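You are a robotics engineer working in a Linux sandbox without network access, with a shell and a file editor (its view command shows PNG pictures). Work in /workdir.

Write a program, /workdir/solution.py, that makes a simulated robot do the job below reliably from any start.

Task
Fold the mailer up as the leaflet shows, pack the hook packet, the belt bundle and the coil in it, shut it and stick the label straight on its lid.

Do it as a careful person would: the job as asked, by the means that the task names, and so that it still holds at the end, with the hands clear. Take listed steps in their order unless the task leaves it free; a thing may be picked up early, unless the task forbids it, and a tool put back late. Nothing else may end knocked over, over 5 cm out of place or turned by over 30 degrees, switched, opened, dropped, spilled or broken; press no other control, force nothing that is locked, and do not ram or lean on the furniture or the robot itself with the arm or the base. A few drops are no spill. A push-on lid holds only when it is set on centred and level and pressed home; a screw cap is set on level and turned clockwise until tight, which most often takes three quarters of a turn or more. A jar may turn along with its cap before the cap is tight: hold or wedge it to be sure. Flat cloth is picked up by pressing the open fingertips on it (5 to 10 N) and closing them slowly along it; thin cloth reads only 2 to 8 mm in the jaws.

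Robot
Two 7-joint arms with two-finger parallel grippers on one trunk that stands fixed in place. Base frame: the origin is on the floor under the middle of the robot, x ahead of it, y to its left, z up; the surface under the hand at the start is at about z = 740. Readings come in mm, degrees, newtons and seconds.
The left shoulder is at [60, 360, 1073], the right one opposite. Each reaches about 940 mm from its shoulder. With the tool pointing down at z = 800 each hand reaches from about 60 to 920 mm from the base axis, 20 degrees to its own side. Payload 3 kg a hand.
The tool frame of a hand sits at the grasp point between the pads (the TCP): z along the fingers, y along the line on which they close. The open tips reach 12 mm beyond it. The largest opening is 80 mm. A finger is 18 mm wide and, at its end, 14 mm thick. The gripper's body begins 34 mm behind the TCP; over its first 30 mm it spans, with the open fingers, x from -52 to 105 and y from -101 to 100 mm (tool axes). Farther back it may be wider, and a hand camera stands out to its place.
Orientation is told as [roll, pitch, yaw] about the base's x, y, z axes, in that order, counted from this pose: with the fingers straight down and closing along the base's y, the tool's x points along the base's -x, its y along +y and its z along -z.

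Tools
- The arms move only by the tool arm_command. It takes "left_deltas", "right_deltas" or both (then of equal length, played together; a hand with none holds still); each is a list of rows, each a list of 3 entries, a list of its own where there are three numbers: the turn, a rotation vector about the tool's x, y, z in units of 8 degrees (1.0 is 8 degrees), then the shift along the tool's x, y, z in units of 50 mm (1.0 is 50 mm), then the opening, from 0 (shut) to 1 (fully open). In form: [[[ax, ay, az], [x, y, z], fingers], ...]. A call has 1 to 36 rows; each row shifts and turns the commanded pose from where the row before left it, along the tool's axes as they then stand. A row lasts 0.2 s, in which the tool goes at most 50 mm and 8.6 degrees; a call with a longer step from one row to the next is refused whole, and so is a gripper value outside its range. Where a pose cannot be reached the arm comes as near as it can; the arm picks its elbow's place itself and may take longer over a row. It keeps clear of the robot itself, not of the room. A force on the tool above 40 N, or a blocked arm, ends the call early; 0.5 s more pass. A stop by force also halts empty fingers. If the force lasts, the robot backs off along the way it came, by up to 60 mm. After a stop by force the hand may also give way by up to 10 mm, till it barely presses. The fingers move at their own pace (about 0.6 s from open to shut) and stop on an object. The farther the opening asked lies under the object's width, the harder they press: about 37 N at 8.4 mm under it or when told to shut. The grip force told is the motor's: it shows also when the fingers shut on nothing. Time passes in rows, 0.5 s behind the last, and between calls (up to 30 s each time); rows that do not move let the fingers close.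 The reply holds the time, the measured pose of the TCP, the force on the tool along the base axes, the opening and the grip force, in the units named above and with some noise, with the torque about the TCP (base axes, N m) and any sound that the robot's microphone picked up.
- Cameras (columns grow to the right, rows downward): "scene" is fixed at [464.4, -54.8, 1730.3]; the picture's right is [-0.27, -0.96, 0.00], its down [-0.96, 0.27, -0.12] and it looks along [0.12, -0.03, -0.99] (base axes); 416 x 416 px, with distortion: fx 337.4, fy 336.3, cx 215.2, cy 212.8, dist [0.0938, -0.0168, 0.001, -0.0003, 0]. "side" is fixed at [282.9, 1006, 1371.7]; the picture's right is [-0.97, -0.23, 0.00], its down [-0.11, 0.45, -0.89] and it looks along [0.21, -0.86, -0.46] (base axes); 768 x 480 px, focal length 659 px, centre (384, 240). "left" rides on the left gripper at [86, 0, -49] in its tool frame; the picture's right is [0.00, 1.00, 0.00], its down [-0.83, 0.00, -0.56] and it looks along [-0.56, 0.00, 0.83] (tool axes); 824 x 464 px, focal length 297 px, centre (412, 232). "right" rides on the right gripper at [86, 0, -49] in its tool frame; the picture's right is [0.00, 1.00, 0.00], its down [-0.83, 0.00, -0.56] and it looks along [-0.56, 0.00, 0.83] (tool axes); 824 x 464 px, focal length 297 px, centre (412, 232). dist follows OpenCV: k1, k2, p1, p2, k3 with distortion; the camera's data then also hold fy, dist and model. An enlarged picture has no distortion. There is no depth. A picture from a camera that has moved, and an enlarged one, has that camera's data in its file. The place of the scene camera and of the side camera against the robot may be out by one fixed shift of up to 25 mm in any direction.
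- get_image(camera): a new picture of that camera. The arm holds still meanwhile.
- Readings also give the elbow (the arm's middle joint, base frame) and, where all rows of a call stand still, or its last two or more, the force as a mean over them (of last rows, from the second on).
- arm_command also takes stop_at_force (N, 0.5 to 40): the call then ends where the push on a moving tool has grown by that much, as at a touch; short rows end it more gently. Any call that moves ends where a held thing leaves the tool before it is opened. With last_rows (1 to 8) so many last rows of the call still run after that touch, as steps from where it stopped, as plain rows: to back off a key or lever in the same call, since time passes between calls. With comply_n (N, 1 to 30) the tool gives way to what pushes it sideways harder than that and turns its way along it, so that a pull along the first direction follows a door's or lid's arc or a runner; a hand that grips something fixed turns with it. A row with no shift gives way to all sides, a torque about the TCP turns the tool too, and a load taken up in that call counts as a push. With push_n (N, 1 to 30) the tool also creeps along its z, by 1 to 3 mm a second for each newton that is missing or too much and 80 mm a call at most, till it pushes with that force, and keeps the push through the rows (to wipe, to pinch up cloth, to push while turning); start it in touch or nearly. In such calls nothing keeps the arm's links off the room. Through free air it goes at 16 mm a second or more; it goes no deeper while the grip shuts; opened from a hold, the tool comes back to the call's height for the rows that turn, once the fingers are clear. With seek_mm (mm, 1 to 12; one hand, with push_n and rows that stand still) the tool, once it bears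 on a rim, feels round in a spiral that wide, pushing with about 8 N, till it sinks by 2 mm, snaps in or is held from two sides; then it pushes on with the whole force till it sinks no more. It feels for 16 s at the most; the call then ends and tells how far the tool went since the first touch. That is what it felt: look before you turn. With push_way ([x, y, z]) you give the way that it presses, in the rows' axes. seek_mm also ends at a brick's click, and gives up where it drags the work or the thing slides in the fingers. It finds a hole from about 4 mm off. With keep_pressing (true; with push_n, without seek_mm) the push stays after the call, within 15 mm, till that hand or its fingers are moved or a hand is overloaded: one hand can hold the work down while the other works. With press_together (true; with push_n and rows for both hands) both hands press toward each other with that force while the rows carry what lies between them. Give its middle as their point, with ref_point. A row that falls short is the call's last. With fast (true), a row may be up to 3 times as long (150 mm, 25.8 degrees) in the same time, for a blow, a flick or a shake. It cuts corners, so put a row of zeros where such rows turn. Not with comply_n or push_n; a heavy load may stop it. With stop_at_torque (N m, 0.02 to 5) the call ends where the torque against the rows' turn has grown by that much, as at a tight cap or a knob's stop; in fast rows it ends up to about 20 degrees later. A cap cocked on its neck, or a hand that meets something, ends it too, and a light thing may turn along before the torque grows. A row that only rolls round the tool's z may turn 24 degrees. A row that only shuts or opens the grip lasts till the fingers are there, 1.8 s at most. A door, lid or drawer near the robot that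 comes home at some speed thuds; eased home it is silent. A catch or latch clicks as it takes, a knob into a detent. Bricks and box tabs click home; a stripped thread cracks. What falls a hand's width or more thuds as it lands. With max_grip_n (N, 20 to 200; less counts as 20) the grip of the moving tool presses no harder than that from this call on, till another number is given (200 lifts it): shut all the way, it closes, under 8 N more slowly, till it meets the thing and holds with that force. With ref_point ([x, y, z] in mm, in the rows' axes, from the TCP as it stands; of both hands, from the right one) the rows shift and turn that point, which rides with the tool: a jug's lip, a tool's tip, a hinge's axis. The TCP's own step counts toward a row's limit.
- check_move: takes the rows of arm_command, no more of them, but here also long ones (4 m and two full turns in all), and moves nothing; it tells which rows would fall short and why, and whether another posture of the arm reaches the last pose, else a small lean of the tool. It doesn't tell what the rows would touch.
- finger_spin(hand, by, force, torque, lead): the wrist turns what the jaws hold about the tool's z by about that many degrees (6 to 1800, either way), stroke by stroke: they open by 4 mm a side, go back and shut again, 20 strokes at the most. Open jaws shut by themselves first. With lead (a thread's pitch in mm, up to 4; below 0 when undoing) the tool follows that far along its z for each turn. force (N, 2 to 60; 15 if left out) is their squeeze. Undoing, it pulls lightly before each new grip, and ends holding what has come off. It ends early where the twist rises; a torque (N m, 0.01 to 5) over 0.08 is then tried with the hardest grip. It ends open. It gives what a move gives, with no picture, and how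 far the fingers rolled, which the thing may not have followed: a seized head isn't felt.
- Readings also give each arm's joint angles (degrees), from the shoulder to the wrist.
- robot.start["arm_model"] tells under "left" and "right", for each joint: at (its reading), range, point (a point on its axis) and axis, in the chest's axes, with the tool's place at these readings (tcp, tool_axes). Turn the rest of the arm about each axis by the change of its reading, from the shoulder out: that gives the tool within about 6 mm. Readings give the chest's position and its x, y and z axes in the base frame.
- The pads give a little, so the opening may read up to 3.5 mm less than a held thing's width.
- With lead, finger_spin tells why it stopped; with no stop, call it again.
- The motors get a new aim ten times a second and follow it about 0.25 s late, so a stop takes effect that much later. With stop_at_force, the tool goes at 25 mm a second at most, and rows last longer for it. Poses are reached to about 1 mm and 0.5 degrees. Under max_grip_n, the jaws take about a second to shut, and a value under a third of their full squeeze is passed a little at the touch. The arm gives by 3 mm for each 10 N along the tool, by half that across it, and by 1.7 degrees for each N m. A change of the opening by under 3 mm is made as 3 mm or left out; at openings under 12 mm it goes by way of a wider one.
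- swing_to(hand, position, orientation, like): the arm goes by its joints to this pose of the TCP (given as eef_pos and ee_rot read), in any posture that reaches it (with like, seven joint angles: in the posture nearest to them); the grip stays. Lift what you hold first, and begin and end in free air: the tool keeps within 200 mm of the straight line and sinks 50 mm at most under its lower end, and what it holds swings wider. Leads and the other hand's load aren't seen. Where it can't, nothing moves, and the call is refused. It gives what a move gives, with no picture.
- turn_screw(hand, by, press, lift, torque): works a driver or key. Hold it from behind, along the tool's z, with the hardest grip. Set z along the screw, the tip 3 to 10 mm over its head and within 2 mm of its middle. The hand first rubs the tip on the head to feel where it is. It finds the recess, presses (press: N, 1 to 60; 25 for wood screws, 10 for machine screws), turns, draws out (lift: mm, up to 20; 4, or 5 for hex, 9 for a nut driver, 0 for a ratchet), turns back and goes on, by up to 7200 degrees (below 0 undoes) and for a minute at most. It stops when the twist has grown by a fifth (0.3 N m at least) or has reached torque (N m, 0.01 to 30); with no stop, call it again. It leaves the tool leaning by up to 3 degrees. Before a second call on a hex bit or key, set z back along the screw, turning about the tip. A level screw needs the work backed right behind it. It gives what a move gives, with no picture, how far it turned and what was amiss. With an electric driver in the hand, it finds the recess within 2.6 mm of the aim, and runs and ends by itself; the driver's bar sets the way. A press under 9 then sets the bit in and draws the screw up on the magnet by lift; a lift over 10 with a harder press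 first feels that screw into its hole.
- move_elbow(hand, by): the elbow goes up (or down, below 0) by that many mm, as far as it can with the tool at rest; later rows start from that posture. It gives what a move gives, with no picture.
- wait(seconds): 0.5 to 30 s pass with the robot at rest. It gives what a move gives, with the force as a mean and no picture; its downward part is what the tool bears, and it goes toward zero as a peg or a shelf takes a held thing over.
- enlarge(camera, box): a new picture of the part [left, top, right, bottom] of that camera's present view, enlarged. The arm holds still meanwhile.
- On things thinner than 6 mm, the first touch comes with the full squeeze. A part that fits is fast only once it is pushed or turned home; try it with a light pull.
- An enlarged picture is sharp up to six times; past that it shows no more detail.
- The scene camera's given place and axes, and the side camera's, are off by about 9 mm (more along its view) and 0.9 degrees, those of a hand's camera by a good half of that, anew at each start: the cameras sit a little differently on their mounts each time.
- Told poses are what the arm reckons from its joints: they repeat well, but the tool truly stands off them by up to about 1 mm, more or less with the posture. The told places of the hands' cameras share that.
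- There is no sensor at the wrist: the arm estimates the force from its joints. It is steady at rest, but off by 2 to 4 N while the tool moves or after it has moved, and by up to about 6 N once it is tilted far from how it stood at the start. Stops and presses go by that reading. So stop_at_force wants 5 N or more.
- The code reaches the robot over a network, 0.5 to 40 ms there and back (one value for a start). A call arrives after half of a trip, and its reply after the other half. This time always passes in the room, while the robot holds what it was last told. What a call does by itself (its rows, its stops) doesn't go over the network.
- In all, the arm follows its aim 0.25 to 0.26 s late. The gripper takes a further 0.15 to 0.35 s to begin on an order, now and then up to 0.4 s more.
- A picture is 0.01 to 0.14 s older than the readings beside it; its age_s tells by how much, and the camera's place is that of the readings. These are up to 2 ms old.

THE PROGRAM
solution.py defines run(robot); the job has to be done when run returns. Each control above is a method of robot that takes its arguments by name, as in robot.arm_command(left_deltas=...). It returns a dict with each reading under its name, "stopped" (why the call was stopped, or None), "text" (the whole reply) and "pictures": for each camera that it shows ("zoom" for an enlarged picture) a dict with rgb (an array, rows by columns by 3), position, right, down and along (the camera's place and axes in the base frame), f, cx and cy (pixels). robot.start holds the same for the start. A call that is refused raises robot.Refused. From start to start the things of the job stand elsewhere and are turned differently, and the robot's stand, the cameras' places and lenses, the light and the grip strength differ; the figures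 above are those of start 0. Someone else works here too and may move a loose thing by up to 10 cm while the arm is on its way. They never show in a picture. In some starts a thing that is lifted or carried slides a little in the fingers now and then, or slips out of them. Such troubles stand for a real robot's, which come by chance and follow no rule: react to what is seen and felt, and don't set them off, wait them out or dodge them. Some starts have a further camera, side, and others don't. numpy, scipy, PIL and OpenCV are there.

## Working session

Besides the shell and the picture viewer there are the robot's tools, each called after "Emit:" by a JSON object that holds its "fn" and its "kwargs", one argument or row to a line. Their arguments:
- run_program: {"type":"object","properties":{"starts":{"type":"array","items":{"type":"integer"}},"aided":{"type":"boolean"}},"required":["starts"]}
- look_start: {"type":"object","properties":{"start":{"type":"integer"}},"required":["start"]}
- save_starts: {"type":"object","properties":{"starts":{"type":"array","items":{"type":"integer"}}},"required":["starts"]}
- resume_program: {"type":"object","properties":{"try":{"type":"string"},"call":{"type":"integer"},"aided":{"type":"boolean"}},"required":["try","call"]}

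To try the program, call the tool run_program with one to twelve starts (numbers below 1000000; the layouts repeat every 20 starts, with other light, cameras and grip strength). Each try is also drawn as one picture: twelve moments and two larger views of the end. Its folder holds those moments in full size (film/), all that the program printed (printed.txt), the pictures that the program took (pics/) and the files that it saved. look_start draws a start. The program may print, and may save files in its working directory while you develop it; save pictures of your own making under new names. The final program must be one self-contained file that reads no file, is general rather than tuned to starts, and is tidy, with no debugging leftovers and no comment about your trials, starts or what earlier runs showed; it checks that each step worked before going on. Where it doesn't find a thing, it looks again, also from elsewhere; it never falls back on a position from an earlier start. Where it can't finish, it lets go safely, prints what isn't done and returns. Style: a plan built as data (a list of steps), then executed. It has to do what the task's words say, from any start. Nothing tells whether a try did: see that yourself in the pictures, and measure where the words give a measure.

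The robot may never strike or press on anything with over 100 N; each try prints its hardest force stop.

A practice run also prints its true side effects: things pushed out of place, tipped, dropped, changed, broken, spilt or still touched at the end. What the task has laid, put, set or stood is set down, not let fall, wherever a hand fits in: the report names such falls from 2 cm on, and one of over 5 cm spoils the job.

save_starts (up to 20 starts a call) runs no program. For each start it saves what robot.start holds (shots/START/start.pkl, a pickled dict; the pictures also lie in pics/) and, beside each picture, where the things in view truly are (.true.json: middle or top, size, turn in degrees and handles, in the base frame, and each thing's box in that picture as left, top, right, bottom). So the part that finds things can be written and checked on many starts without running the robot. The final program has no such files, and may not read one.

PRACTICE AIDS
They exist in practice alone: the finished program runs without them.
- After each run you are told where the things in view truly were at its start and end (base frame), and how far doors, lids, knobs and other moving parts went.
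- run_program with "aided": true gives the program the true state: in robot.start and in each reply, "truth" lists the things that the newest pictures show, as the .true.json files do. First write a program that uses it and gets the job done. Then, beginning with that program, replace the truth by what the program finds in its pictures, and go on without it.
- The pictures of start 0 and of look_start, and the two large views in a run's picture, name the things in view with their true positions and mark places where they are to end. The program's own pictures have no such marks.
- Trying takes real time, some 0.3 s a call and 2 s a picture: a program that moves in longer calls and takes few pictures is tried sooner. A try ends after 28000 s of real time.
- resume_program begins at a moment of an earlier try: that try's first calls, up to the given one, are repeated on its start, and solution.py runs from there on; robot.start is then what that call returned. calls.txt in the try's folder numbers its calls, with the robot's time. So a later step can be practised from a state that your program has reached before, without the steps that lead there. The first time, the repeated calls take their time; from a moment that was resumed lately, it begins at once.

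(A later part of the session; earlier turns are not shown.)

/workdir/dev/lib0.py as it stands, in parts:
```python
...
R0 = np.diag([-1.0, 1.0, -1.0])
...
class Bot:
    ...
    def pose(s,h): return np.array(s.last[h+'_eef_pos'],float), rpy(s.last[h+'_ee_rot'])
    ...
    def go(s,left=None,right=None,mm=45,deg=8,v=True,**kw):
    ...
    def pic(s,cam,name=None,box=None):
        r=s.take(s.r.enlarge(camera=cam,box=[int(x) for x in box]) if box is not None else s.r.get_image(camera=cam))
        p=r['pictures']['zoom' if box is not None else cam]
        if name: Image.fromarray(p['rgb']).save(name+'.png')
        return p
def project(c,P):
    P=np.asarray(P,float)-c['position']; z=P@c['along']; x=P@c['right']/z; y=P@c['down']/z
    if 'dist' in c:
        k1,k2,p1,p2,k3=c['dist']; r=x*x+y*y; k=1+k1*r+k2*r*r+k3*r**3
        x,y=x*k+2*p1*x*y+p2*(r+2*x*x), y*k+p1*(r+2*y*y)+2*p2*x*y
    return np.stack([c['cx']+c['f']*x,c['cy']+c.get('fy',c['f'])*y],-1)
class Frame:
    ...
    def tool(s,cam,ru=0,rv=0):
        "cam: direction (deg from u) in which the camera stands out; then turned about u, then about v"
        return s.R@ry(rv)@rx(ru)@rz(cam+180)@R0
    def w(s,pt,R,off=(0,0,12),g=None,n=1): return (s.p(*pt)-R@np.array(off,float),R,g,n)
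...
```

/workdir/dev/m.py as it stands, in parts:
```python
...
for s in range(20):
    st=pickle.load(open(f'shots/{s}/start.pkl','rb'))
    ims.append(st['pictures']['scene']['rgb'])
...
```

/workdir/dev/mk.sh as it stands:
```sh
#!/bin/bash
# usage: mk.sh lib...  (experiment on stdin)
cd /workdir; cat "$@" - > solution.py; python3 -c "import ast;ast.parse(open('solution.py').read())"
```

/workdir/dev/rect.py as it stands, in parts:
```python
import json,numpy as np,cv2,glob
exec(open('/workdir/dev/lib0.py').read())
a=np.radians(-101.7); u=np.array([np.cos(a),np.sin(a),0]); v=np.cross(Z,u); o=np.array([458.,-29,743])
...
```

View /workdir/dev/t.png

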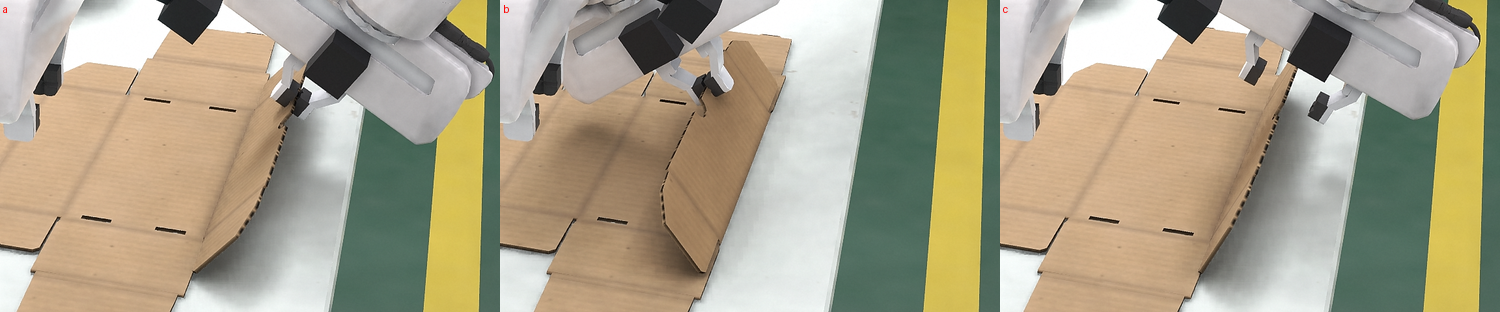

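```bash
cd /workdir
cat > dev/top.py <<'E'
import pickle,json,numpy as np,cv2
exec(open('/workdir/dev/lib0.py').read())
S=0.27; Y,X=np.meshgrid(np.arange(750,-750,-1/S),np.arange(1200,100,-1/S))
P=np.stack([X,Y,0*X+740],-1); o=[]
for s in range(20):
    c=pickle.load(open(f'shots/{s}/start.pkl','rb'))['pictures']['scene']; q=project(c,P).astype(np.float32)
    im=cv2.remap(c['rgb'],q[...,0],q[...,1],cv2.INTER_LINEAR)
    for x in range(200,1200,100): cv2.line(im,(0,int((1200-x)*S)),(8 if x%500 else 405,int((1200-x)*S)),(255,0,0))
    cv2.line(im,(int(750*S),0),(int(750*S),300),(255,0,0)); cv2.putText(im,str(s),(10,20),0,.6,(255,255,0),2)
    o.append(im)
Image.fromarray(np.vstack([np.hstack(o[i:i+4]) for i in range(0,20,4)])).save('dev/t.png')
E
python3 dev/top.py
```

```text
(no output)
```

View /workdir/dev/t.png

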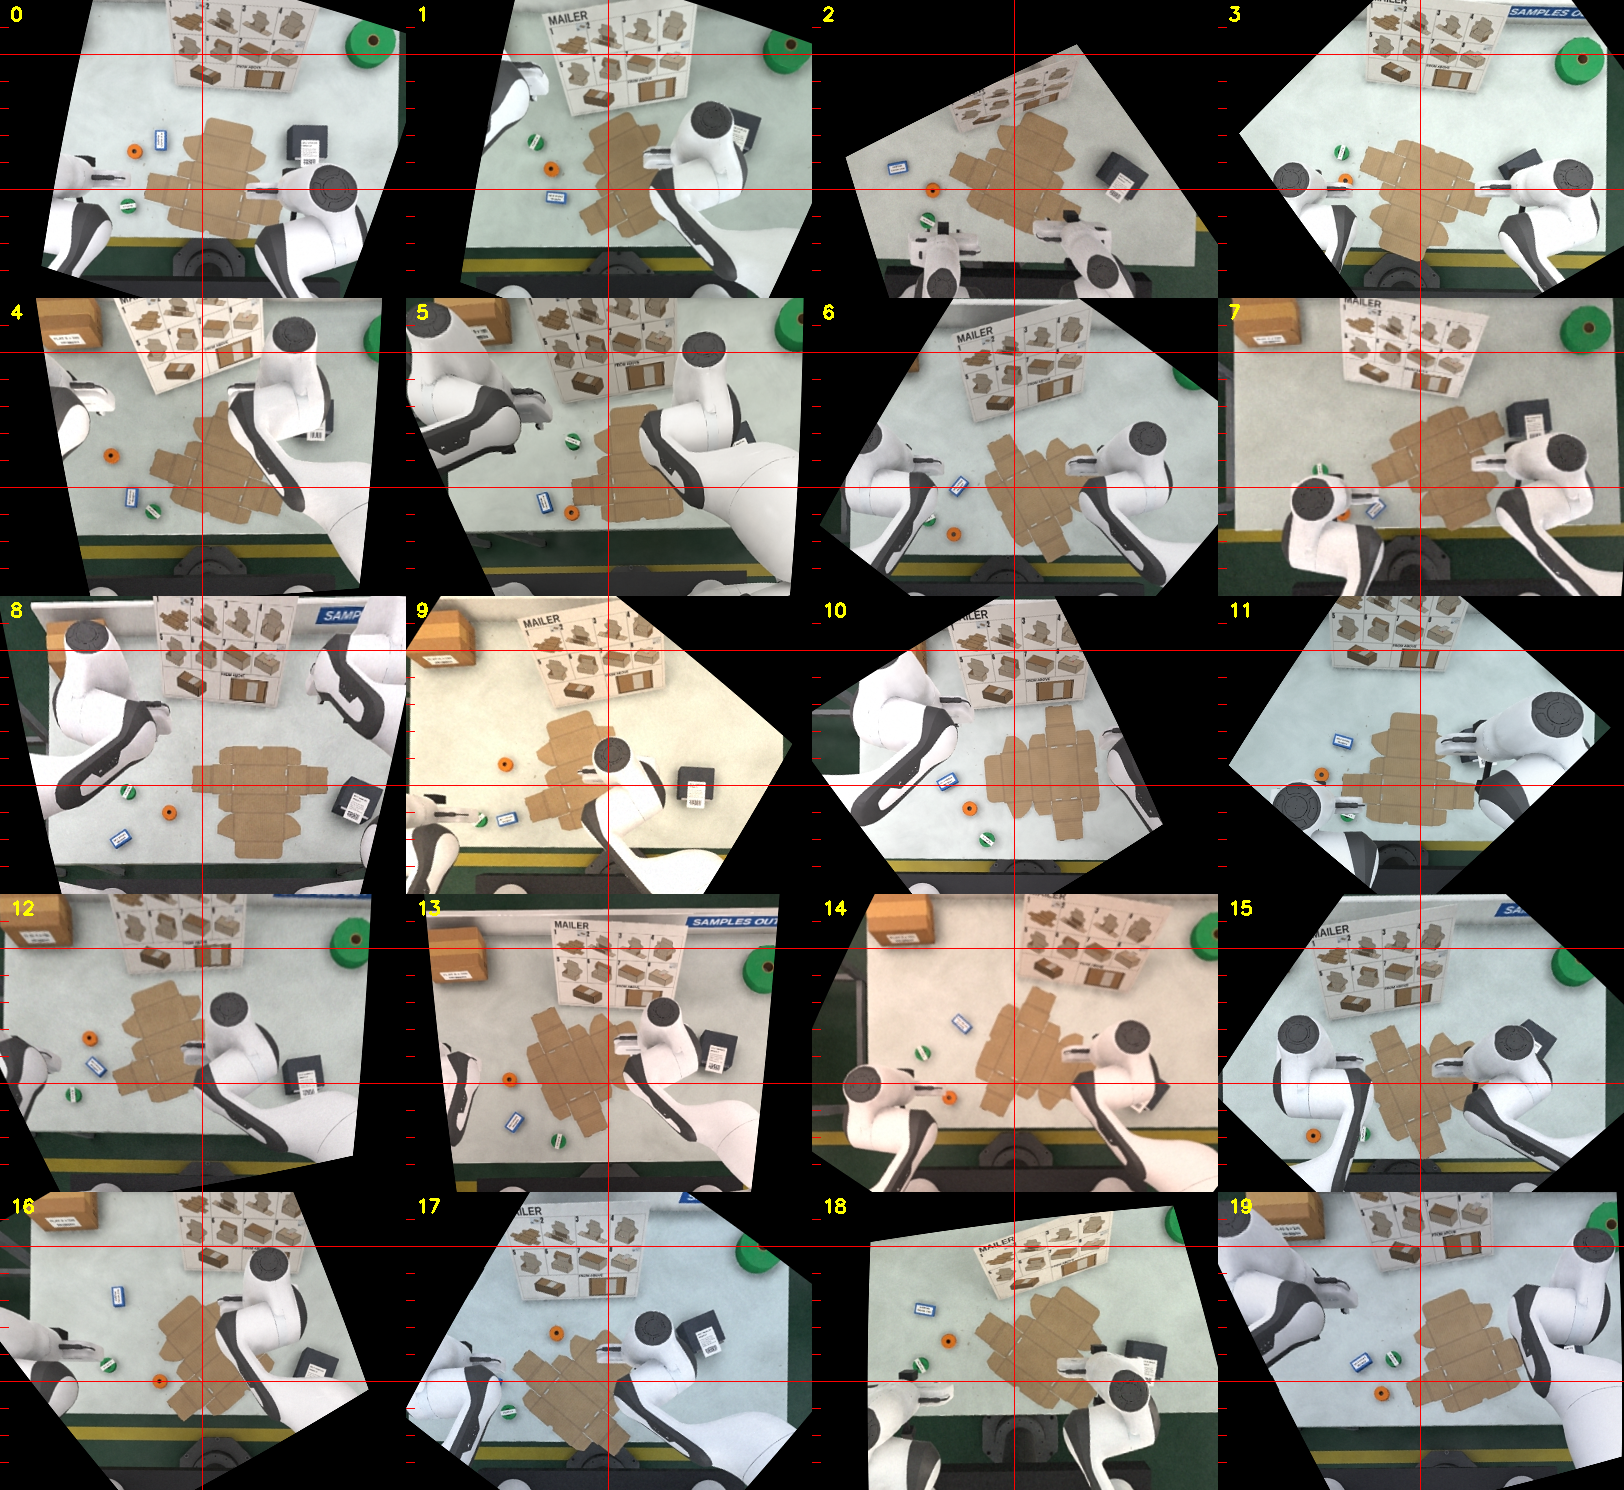

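```bash
cd /workdir
dev/mk.sh dev/lib0.py <<'E'
def run(robot):
    b=Bot(robot); b.soft=True
    def mv(d,n,**k):
        p,R=b.cmd['left']; c0=np.array(b.T['mailer']['centre'])
        b.go(left=[(p+d,R,None,n)],v=0,push_way=(R.T@-Z).tolist(),**k); print('  d',d,'moved',b.T['mailer']['centre']-c0,b.T['mailer']['yaw'],b.last['left_contact_force'],'z %.1f'%(b.pose('left')[0][2]-743),b.last['stopped'])
    b.go(right=[([400,-300,1000],R0)],v=0)
    for tilt,g in ((40,.9),(20,.9),(0,0)):
        m=b.T['mailer']; M=Frame(*m['centre'][:2],m['yaw'])
        RL=M.tool(0,rv=-tilt)
        print('tilt',tilt)
        b.go(left=[M.w((0,40,60),RL,(0,0,0),g),M.w((0,40,21),RL,(0,0,0),n=3)],v=0)
        mv([0,0,0],6,push_n=6)
        mv([30,0,0],8,push_n=6)
        mv([0,-30,0],8,push_n=6)
        mv([0,30,0],8,push_n=6)
        mv([-30,0,0],3,push_n=6)
        p,R=b.cmd['left']; b.go(left=[(p+[0,0,30],R)],v=0)
E
```

```text
(no output)
```

Emit:
{"fn": "run_program", "kwargs": {
  "starts": [0],
  "aided": true
}}

```text
start 0: the program ran to its end; ended at 38 s after 22 calls; force stops 0; side effects: none; picture: runs/017_start0/film.png
truly, at the start (base frame, mm): mailer middle [458.0, -29.0, 741.0], turned -102.0 degrees; hook packet middle [670.0, 162.0, 748.0], turned -180.0 degrees; mailer inside top [462.0, -30.0, 743.0], turned -102.0 degrees; belt bundle middle [433.0, 276.0, 748.0], turned 98.0 degrees; coil middle [629.0, 254.0, 748.0], turned -105.0 degrees; label middle [618.0, -351.0, 815.0], turned -90.0 degrees; mailer left inner wall middle [501.0, 179.0, 741.0], turned to 0.0 degrees (shut 90.0, open 0.0); mailer right back ear middle [518.0, -168.0, 741.0], turned to 0.0 degrees (shut 90.0, open 0.0); mailer right wall top middle [422.0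, -202.0, 741.0], turned to 0.0 degrees (shut 90.0, open 0.0); mailer right outer wall middle [430.0, -164.0, 741.0], turned to -0.0 degrees (shut 90.0, open 0.0); mailer left wall top middle [494.0, 143.0, 741.0], turned to 0.0 degrees (shut 90.0, open 0.0); mailer right inner wall middle [414.0, -238.0, 741.0], turned to 0.0 degrees (shut 90.0, open 0.0); mailer right lid wing middle [605.0, -180.0, 741.0], turned to 0.0 degrees (shut 90.0, open 0.0); mailer left outer wall middle [486.0, 106.0, 741.0], turned to -0.0 degrees (shut 90.0, open 0.0); mailer right front ear middle [347.0, -133.0, 741.0], turned to -0.0 degrees (shut 90.0, open 0.0); mailer left front ear middle [398.0, 110.0, 741.0], turned to -0.0 degrees (shut 90.0, open 0.0)
truly, at the end (base frame, mm): mailer middle [456.0, -24.0, 741.0], turned -102.0 degrees; hook packet middle [670.0, 162.0, 748.0], turned -180.0 degrees; mailer inside top [460.0, -25.0, 743.0], turned -102.0 degrees; belt bundle middle [433.0, 276.0, 748.0], turned 98.0 degrees; coil middle [629.0, 254.0, 748.0], turned -105.0 degrees; label middle [618.0, -351.0, 815.0], turned -90.0 degrees; mailer back wall middle [543.0, -42.0, 741.0], turned to 0.0 degrees (shut 90.0, open 0.0); mailer right back ear middle [516.0, -163.0, 742.0], turned to 0.1 degrees (shut 90.0, open 0.0); mailer lid middle [628.0, -60.0, 742.0], turned to 0.0 degrees (shut 90.0, open 0.0); mailer front wall middle [370.0, -6.0, 742.0], turned to 0.1 degrees (shut 90.0, open 0.0); mailer left back ear middle [566.0, 79.0, 742.0], turned to 0.0 degrees (shut 90.0, open 0.0); mailer right outer wall middle [428.0, -159.0, 741.0], turned to -0.0 degrees (shut 90.0, open 0.0); mailer left outer wall middle [484.0, 111.0, 742.0], turned to 0.0 degrees (shut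 90.0, open 0.0); mailer right lid wing middle [603.0, -175.0, 742.0], turned to 0.1 degrees (shut 90.0, open 0.0); mailer right wall top middle [420.0, -196.0, 742.0], turned to 0.0 degrees (shut 90.0, open 0.0); mailer right front ear middle [345.0, -128.0, 742.0], turned to 0.0 degrees (shut 90.0, open 0.0)
truly, parts that move: mailer left inner wall turns from 90 (shut) to 0 (open) degrees: 0 at the start, 0 to 0 on the way, 0 at the end; mailer right back ear turns from 90 (shut) to 0 (open) degrees: 0 at the start, 0 to 0.1 on the way, 0.1 at the end; mailer right wall top turns from 90 (shut) to 0 (open) degrees: 0 at the start, 0 to 0 on the way, 0 at the end; mailer right outer wall turns from 90 (shut) to 0 (open) degrees: -0 at the start, -0 to -0 on the way, -0 at the end; mailer left wall top turns from 90 (shut) to 0 (open) degrees: 0 at the start, 0 to 0 on the way, 0 at the end; mailer right inner wall turns from 90 (shut) to 0 (open) degrees: 0 at the start, 0 to 0 on the way, 0 at the end; mailer right lid wing turns from 90 (shut) to 0 (open) degrees: 0 at the start, 0 to 0.1 on the way, 0.1 at the end; mailer left outer wall turns from 90 (shut) to 0 (open) degrees: -0 at the start, -0 to -0 on the way, 0 at the end
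tilt 40
  d [0, 0, 0] moved [0. 0. 0.] -102.0 [-1.6, -0.4, 7.2] z 15.2 None
  d [30, 0, 0] moved [12. -1.  0.] -102.0 [-1.3, -0.4, 6.1] z 15.1 None
  d [0, -30, 0] moved [  1. -16.   0.] -102.0 [-0.5, 3.2, 8.6] z 15.2 None
  d [0, 30, 0] moved [ 0. 18.  0.] -102.0 [-1.3, -1.6, 8.7] z 15.1 None
  d [-30, 0, 0] moved [-12.  -1.   0.] -102.0 [1.7, 0.5, 6.0] z 15.3 None
tilt 20
  d [0, 0, 0] moved [ 1.  0. -1.] -102.0 [-2.4, 0.7, 6.3] z 14.6 None
  d [30, 0, 0] moved [12.  0.  0.] -102.0 [-2.9, 0.0, 5.9] z 14.9 None
  d [0, -30, 0] moved [  1. -17.   0.] -102.0 [0.0, 1.0, 3.0] z 14.7 None
  d [0, 30, 0] moved [ 1. 17.  0.] -102.0 [-1.1, -2.9, 7.6] z 14.6 None
  d [-30, 0, 0] moved [-13.   0.   0.] -101.0 [2.0, 1.1, 7.2] z 14.6 None
tilt 0
  d [0, 0, 0] moved [ 0.  0. -1.] -101.0 [-2.1, 0.0, 4.9] z 12.4 None
  d [30, 0, 0] moved [16. -2.  0.] -102.0 [-3.2, -1.2, 6.1] z 12.5 None
  d [0, -30, 0] moved [  1. -15.   0.] -102.0 [0.1, 2.7, 5.4] z 12.4 None
  d [0, 30, 0] moved [ 2. 20.  0.] -102.0 [-0.4, -2.4, 5.3] z 12.4 None
  d [-30, 0, 0] moved [-23.   2.   0.] -102.0 [3.4, 1.1, 7.3] z 12.3 None
```

```bash
cd /workdir; ls; ls dev; cat dev/lib0.py; cat dev/mk.sh; cat dev/tile.py
```

```text
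dev
pics
runs
shots
solution.py
start0
all0.png
all1.png
geo.py
leaf.png
lib0.py
m.py
mk.sh
rect.py
t.png
tile.py
top.py
import json
import numpy as np
import cv2
from PIL import Image
from scipy.spatial.transform import Rotation as Rot

R0 = np.diag([-1.0, 1.0, -1.0])
Z = np.array([0.0, 0.0, 1.0])
def rz(a): return Rot.from_euler('z', a, degrees=True).as_matrix()
def rx(a): return Rot.from_euler('x', a, degrees=True).as_matrix()
def ry(a): return Rot.from_euler('y', a, degrees=True).as_matrix()
def rpy(r): return Rot.from_euler('xyz', r, degrees=True).as_matrix() @ R0
def unit(v): v=np.asarray(v,float); return v/np.linalg.norm(v)
def axes(z, x):
    z=unit(z); x=unit(np.asarray(x,float)-z*np.dot(x,z)); return np.column_stack([x,np.cross(z,x),z])

class Bot:
    def __init__(s, robot):
        s.soft=False; s.r=robot; s.last=robot.start; s.cmd={}; s.grip={}; s.T={}
        s.take(robot.start)
        for h in ('left','right'):
            s.sync(h); s.grip[h]=min(1,s.last[h+'_width']/80)
    def take(s,r):
        if 'left_eef_pos' in r or 'right_eef_pos' in r: s.last={**s.last,**r}
        for t in r.get('truth',[]) or []: s.T[t['name']]=t
        return r
    def pose(s,h): return np.array(s.last[h+'_eef_pos'],float), rpy(s.last[h+'_ee_rot'])
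    def sync(s,h): s.cmd[h]=s.pose(h)
    def rows(s,h,wps,mm=45,deg=8):
        p,R=s.cmd[h]; g=s.grip[h]; out=[]
        for w in wps:
            q=p if w[0] is None else np.array(w[0],float); Q=R if w[1] is None else w[1]
            if len(w)>2 and w[2] is not None: g=w[2]
            rv=Rot.from_matrix(R.T@Q).as_rotvec(degrees=True)
            n=max(1,int(np.ceil(np.linalg.norm(q-p)/mm)),int(np.ceil(np.linalg.norm(rv)/deg)))
            if len(w)>3: n=max(n,w[3])
            d=(q-p)/n
            for i in range(n):
                R2=R@Rot.from_rotvec(rv/n,degrees=True).as_matrix()
                out.append(([(rv/n/8).tolist(),(R.T@d/50).tolist(),float(g)],p+d,R2))
                p=p+d; R=R2
        return out
    def go(s,left=None,right=None,mm=45,deg=8,v=True,**kw):
        P={h:s.rows(h,w,mm,deg) for h,w in (('left',left),('right',right)) if w}
        n=max(len(x) for x in P.values())
        for h in P:
            while len(P[h])<n: P[h].append(([[0,0,0],[0,0,0],P[h][-1][0][2]],)+P[h][-1][1:])
        for i in range(0,n,36):
            r=s.take(s.r.arm_command(**{h+'_deltas':[x[0] for x in P[h][i:i+36]] for h in P},**kw))
            for h in P:
                e=P[h][i:i+36][-1]; s.cmd[h]=(e[1],e[2]); s.grip[h]=e[0][2]
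            if v: s.show(list(P),r)
            if r['stopped'] or 'push_n' in kw or 'comply_n' in kw:
                for h in P: s.sync(h)
                if r['stopped'] and 'stop_at_force' not in kw and not s.soft: s.show(list(P),r); raise SystemExit(0)
                if r['stopped']: break
        return r
    def show(s,hs,r):
        o='t%.1f'%r['time']
        for h in hs:
            p,R=s.pose(h)
            o+=' %s p%s err%s rerr%.1f F%s w%.1f'%(h[0],p.round(1).tolist(),(p-s.cmd[h][0]).round(1).tolist(),np.linalg.norm(Rot.from_matrix(R.T@s.cmd[h][1]).as_rotvec(degrees=True)),r[h+'_contact_force'],r[h+'_width'])
        ex=[l for l in r['text'].split('\n') if not l.startswith(('left_','right_','time','chest','left j','right j'))]
        print(o,(r['stopped'] or '')[:70],[e for e in ex if e[:20]!=(r['stopped'] or '')[:20]] or '')
    def pic(s,cam,name=None,box=None):
        r=s.take(s.r.enlarge(camera=cam,box=[int(x) for x in box]) if box is not None else s.r.get_image(camera=cam))
        p=r['pictures']['zoom' if box is not None else cam]
        if name: Image.fromarray(p['rgb']).save(name+'.png')
        return p
def project(c,P):
    P=np.asarray(P,float)-c['position']; z=P@c['along']; x=P@c['right']/z; y=P@c['down']/z
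    if 'dist' in c:
        k1,k2,p1,p2,k3=c['dist']; r=x*x+y*y; k=1+k1*r+k2*r*r+k3*r**3
        x,y=x*k+2*p1*x*y+p2*(r+2*x*x), y*k+p1*(r+2*y*y)+2*p2*x*y
    return np.stack([c['cx']+c['f']*x,c['cy']+c.get('fy',c['f'])*y],-1)
class Frame:
    def __init__(s,x,y,yaw): s.o=np.array([x,y,740.0]); s.R=rz(yaw); s.yaw=yaw
    def p(s,u,v,z): return s.o+s.R@np.array([u,v,z],float)
    def inv(s,p): return s.R.T@(np.asarray(p,float)-s.o)
    def tool(s,cam,ru=0,rv=0):
        "cam: direction (deg from u) in which the camera stands out; then turned about u, then about v"
        return s.R@ry(rv)@rx(ru)@rz(cam+180)@R0
    def w(s,pt,R,off=(0,0,12),g=None,n=1): return (s.p(*pt)-R@np.array(off,float),R,g,n)
def angles(b,tag=''):
    T={t['name']:t for t in b.last.get('truth',[])}
    m=T.get('mailer',{})
    print('   >>',tag,m.get('centre'),m.get('yaw'),m.get('tilt'),' '.join('%s=%.0f'%(''.join(w[0] for w in n.split()[1:]) if n!='mailer lid' else 'lid',t['now']) for n,t in sorted(T.items()) if 'now' in t))
def zoom(b,cam,name,P,r):
    c=b.r.start['pictures'][cam] if cam in b.r.start.get('pictures',{}) else None
    if c is None:
        c={k:(np.array(v) if isinstance(v,list) else v) for k,v in json.load(open('/workdir/shots/%d/pics/000_%s.json'%(START,cam))).items()}
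    q=project(c,P); d=r*c['f']/np.dot(P-c['position'],c['along']); W,H=(416,416) if cam=='scene' else (768,480)
    k=W/H
    return b.pic(cam,name,[max(0,q[0]-d*k),max(0,q[1]-d),min(W,q[0]+d*k),min(H,q[1]+d)])
START=0
#!/bin/bash
# usage: mk.sh lib...  (experiment on stdin)
cd /workdir; cat "$@" - > solution.py; python3 -c "import ast;ast.parse(open('solution.py').read())"
import sys,glob,numpy as np
from PIL import Image
# tile.py cols width names... (names inside the newest run, or paths)
import os
run=os.environ.get('RUN') or sorted(glob.glob('/workdir/runs/*'),key=os.path.getmtime)[-1]
cols=int(sys.argv[1]); w=int(sys.argv[2]); fs=[]
for n in sys.argv[3:]:
    fs+= sorted(glob.glob(n)) if n.startswith('/') else sorted(glob.glob(f'{run}/{n}.png'))
from PIL import ImageDraw
ims=[]
for f in fs:
    i=Image.open(f).convert('RGB'); i=i.resize((w,int(i.height*w/i.width)),Image.LANCZOS); ImageDraw.Draw(i).text((3,3),os.path.basename(f)[:-4],fill=(255,0,0)); ims.append(i)
rows=[ims[i:i+cols] for i in range(0,len(ims),cols)]
H=[max(i.height for i in r) for r in rows]
o=Image.new('RGB',(cols*w,sum(H)))
for k,r in enumerate(rows):
    for j,i in enumerate(r): o.paste(i,(j*w,sum(H[:k])))
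o.save('/workdir/dev/t.png'); print(run,len(fs),o.size)
```

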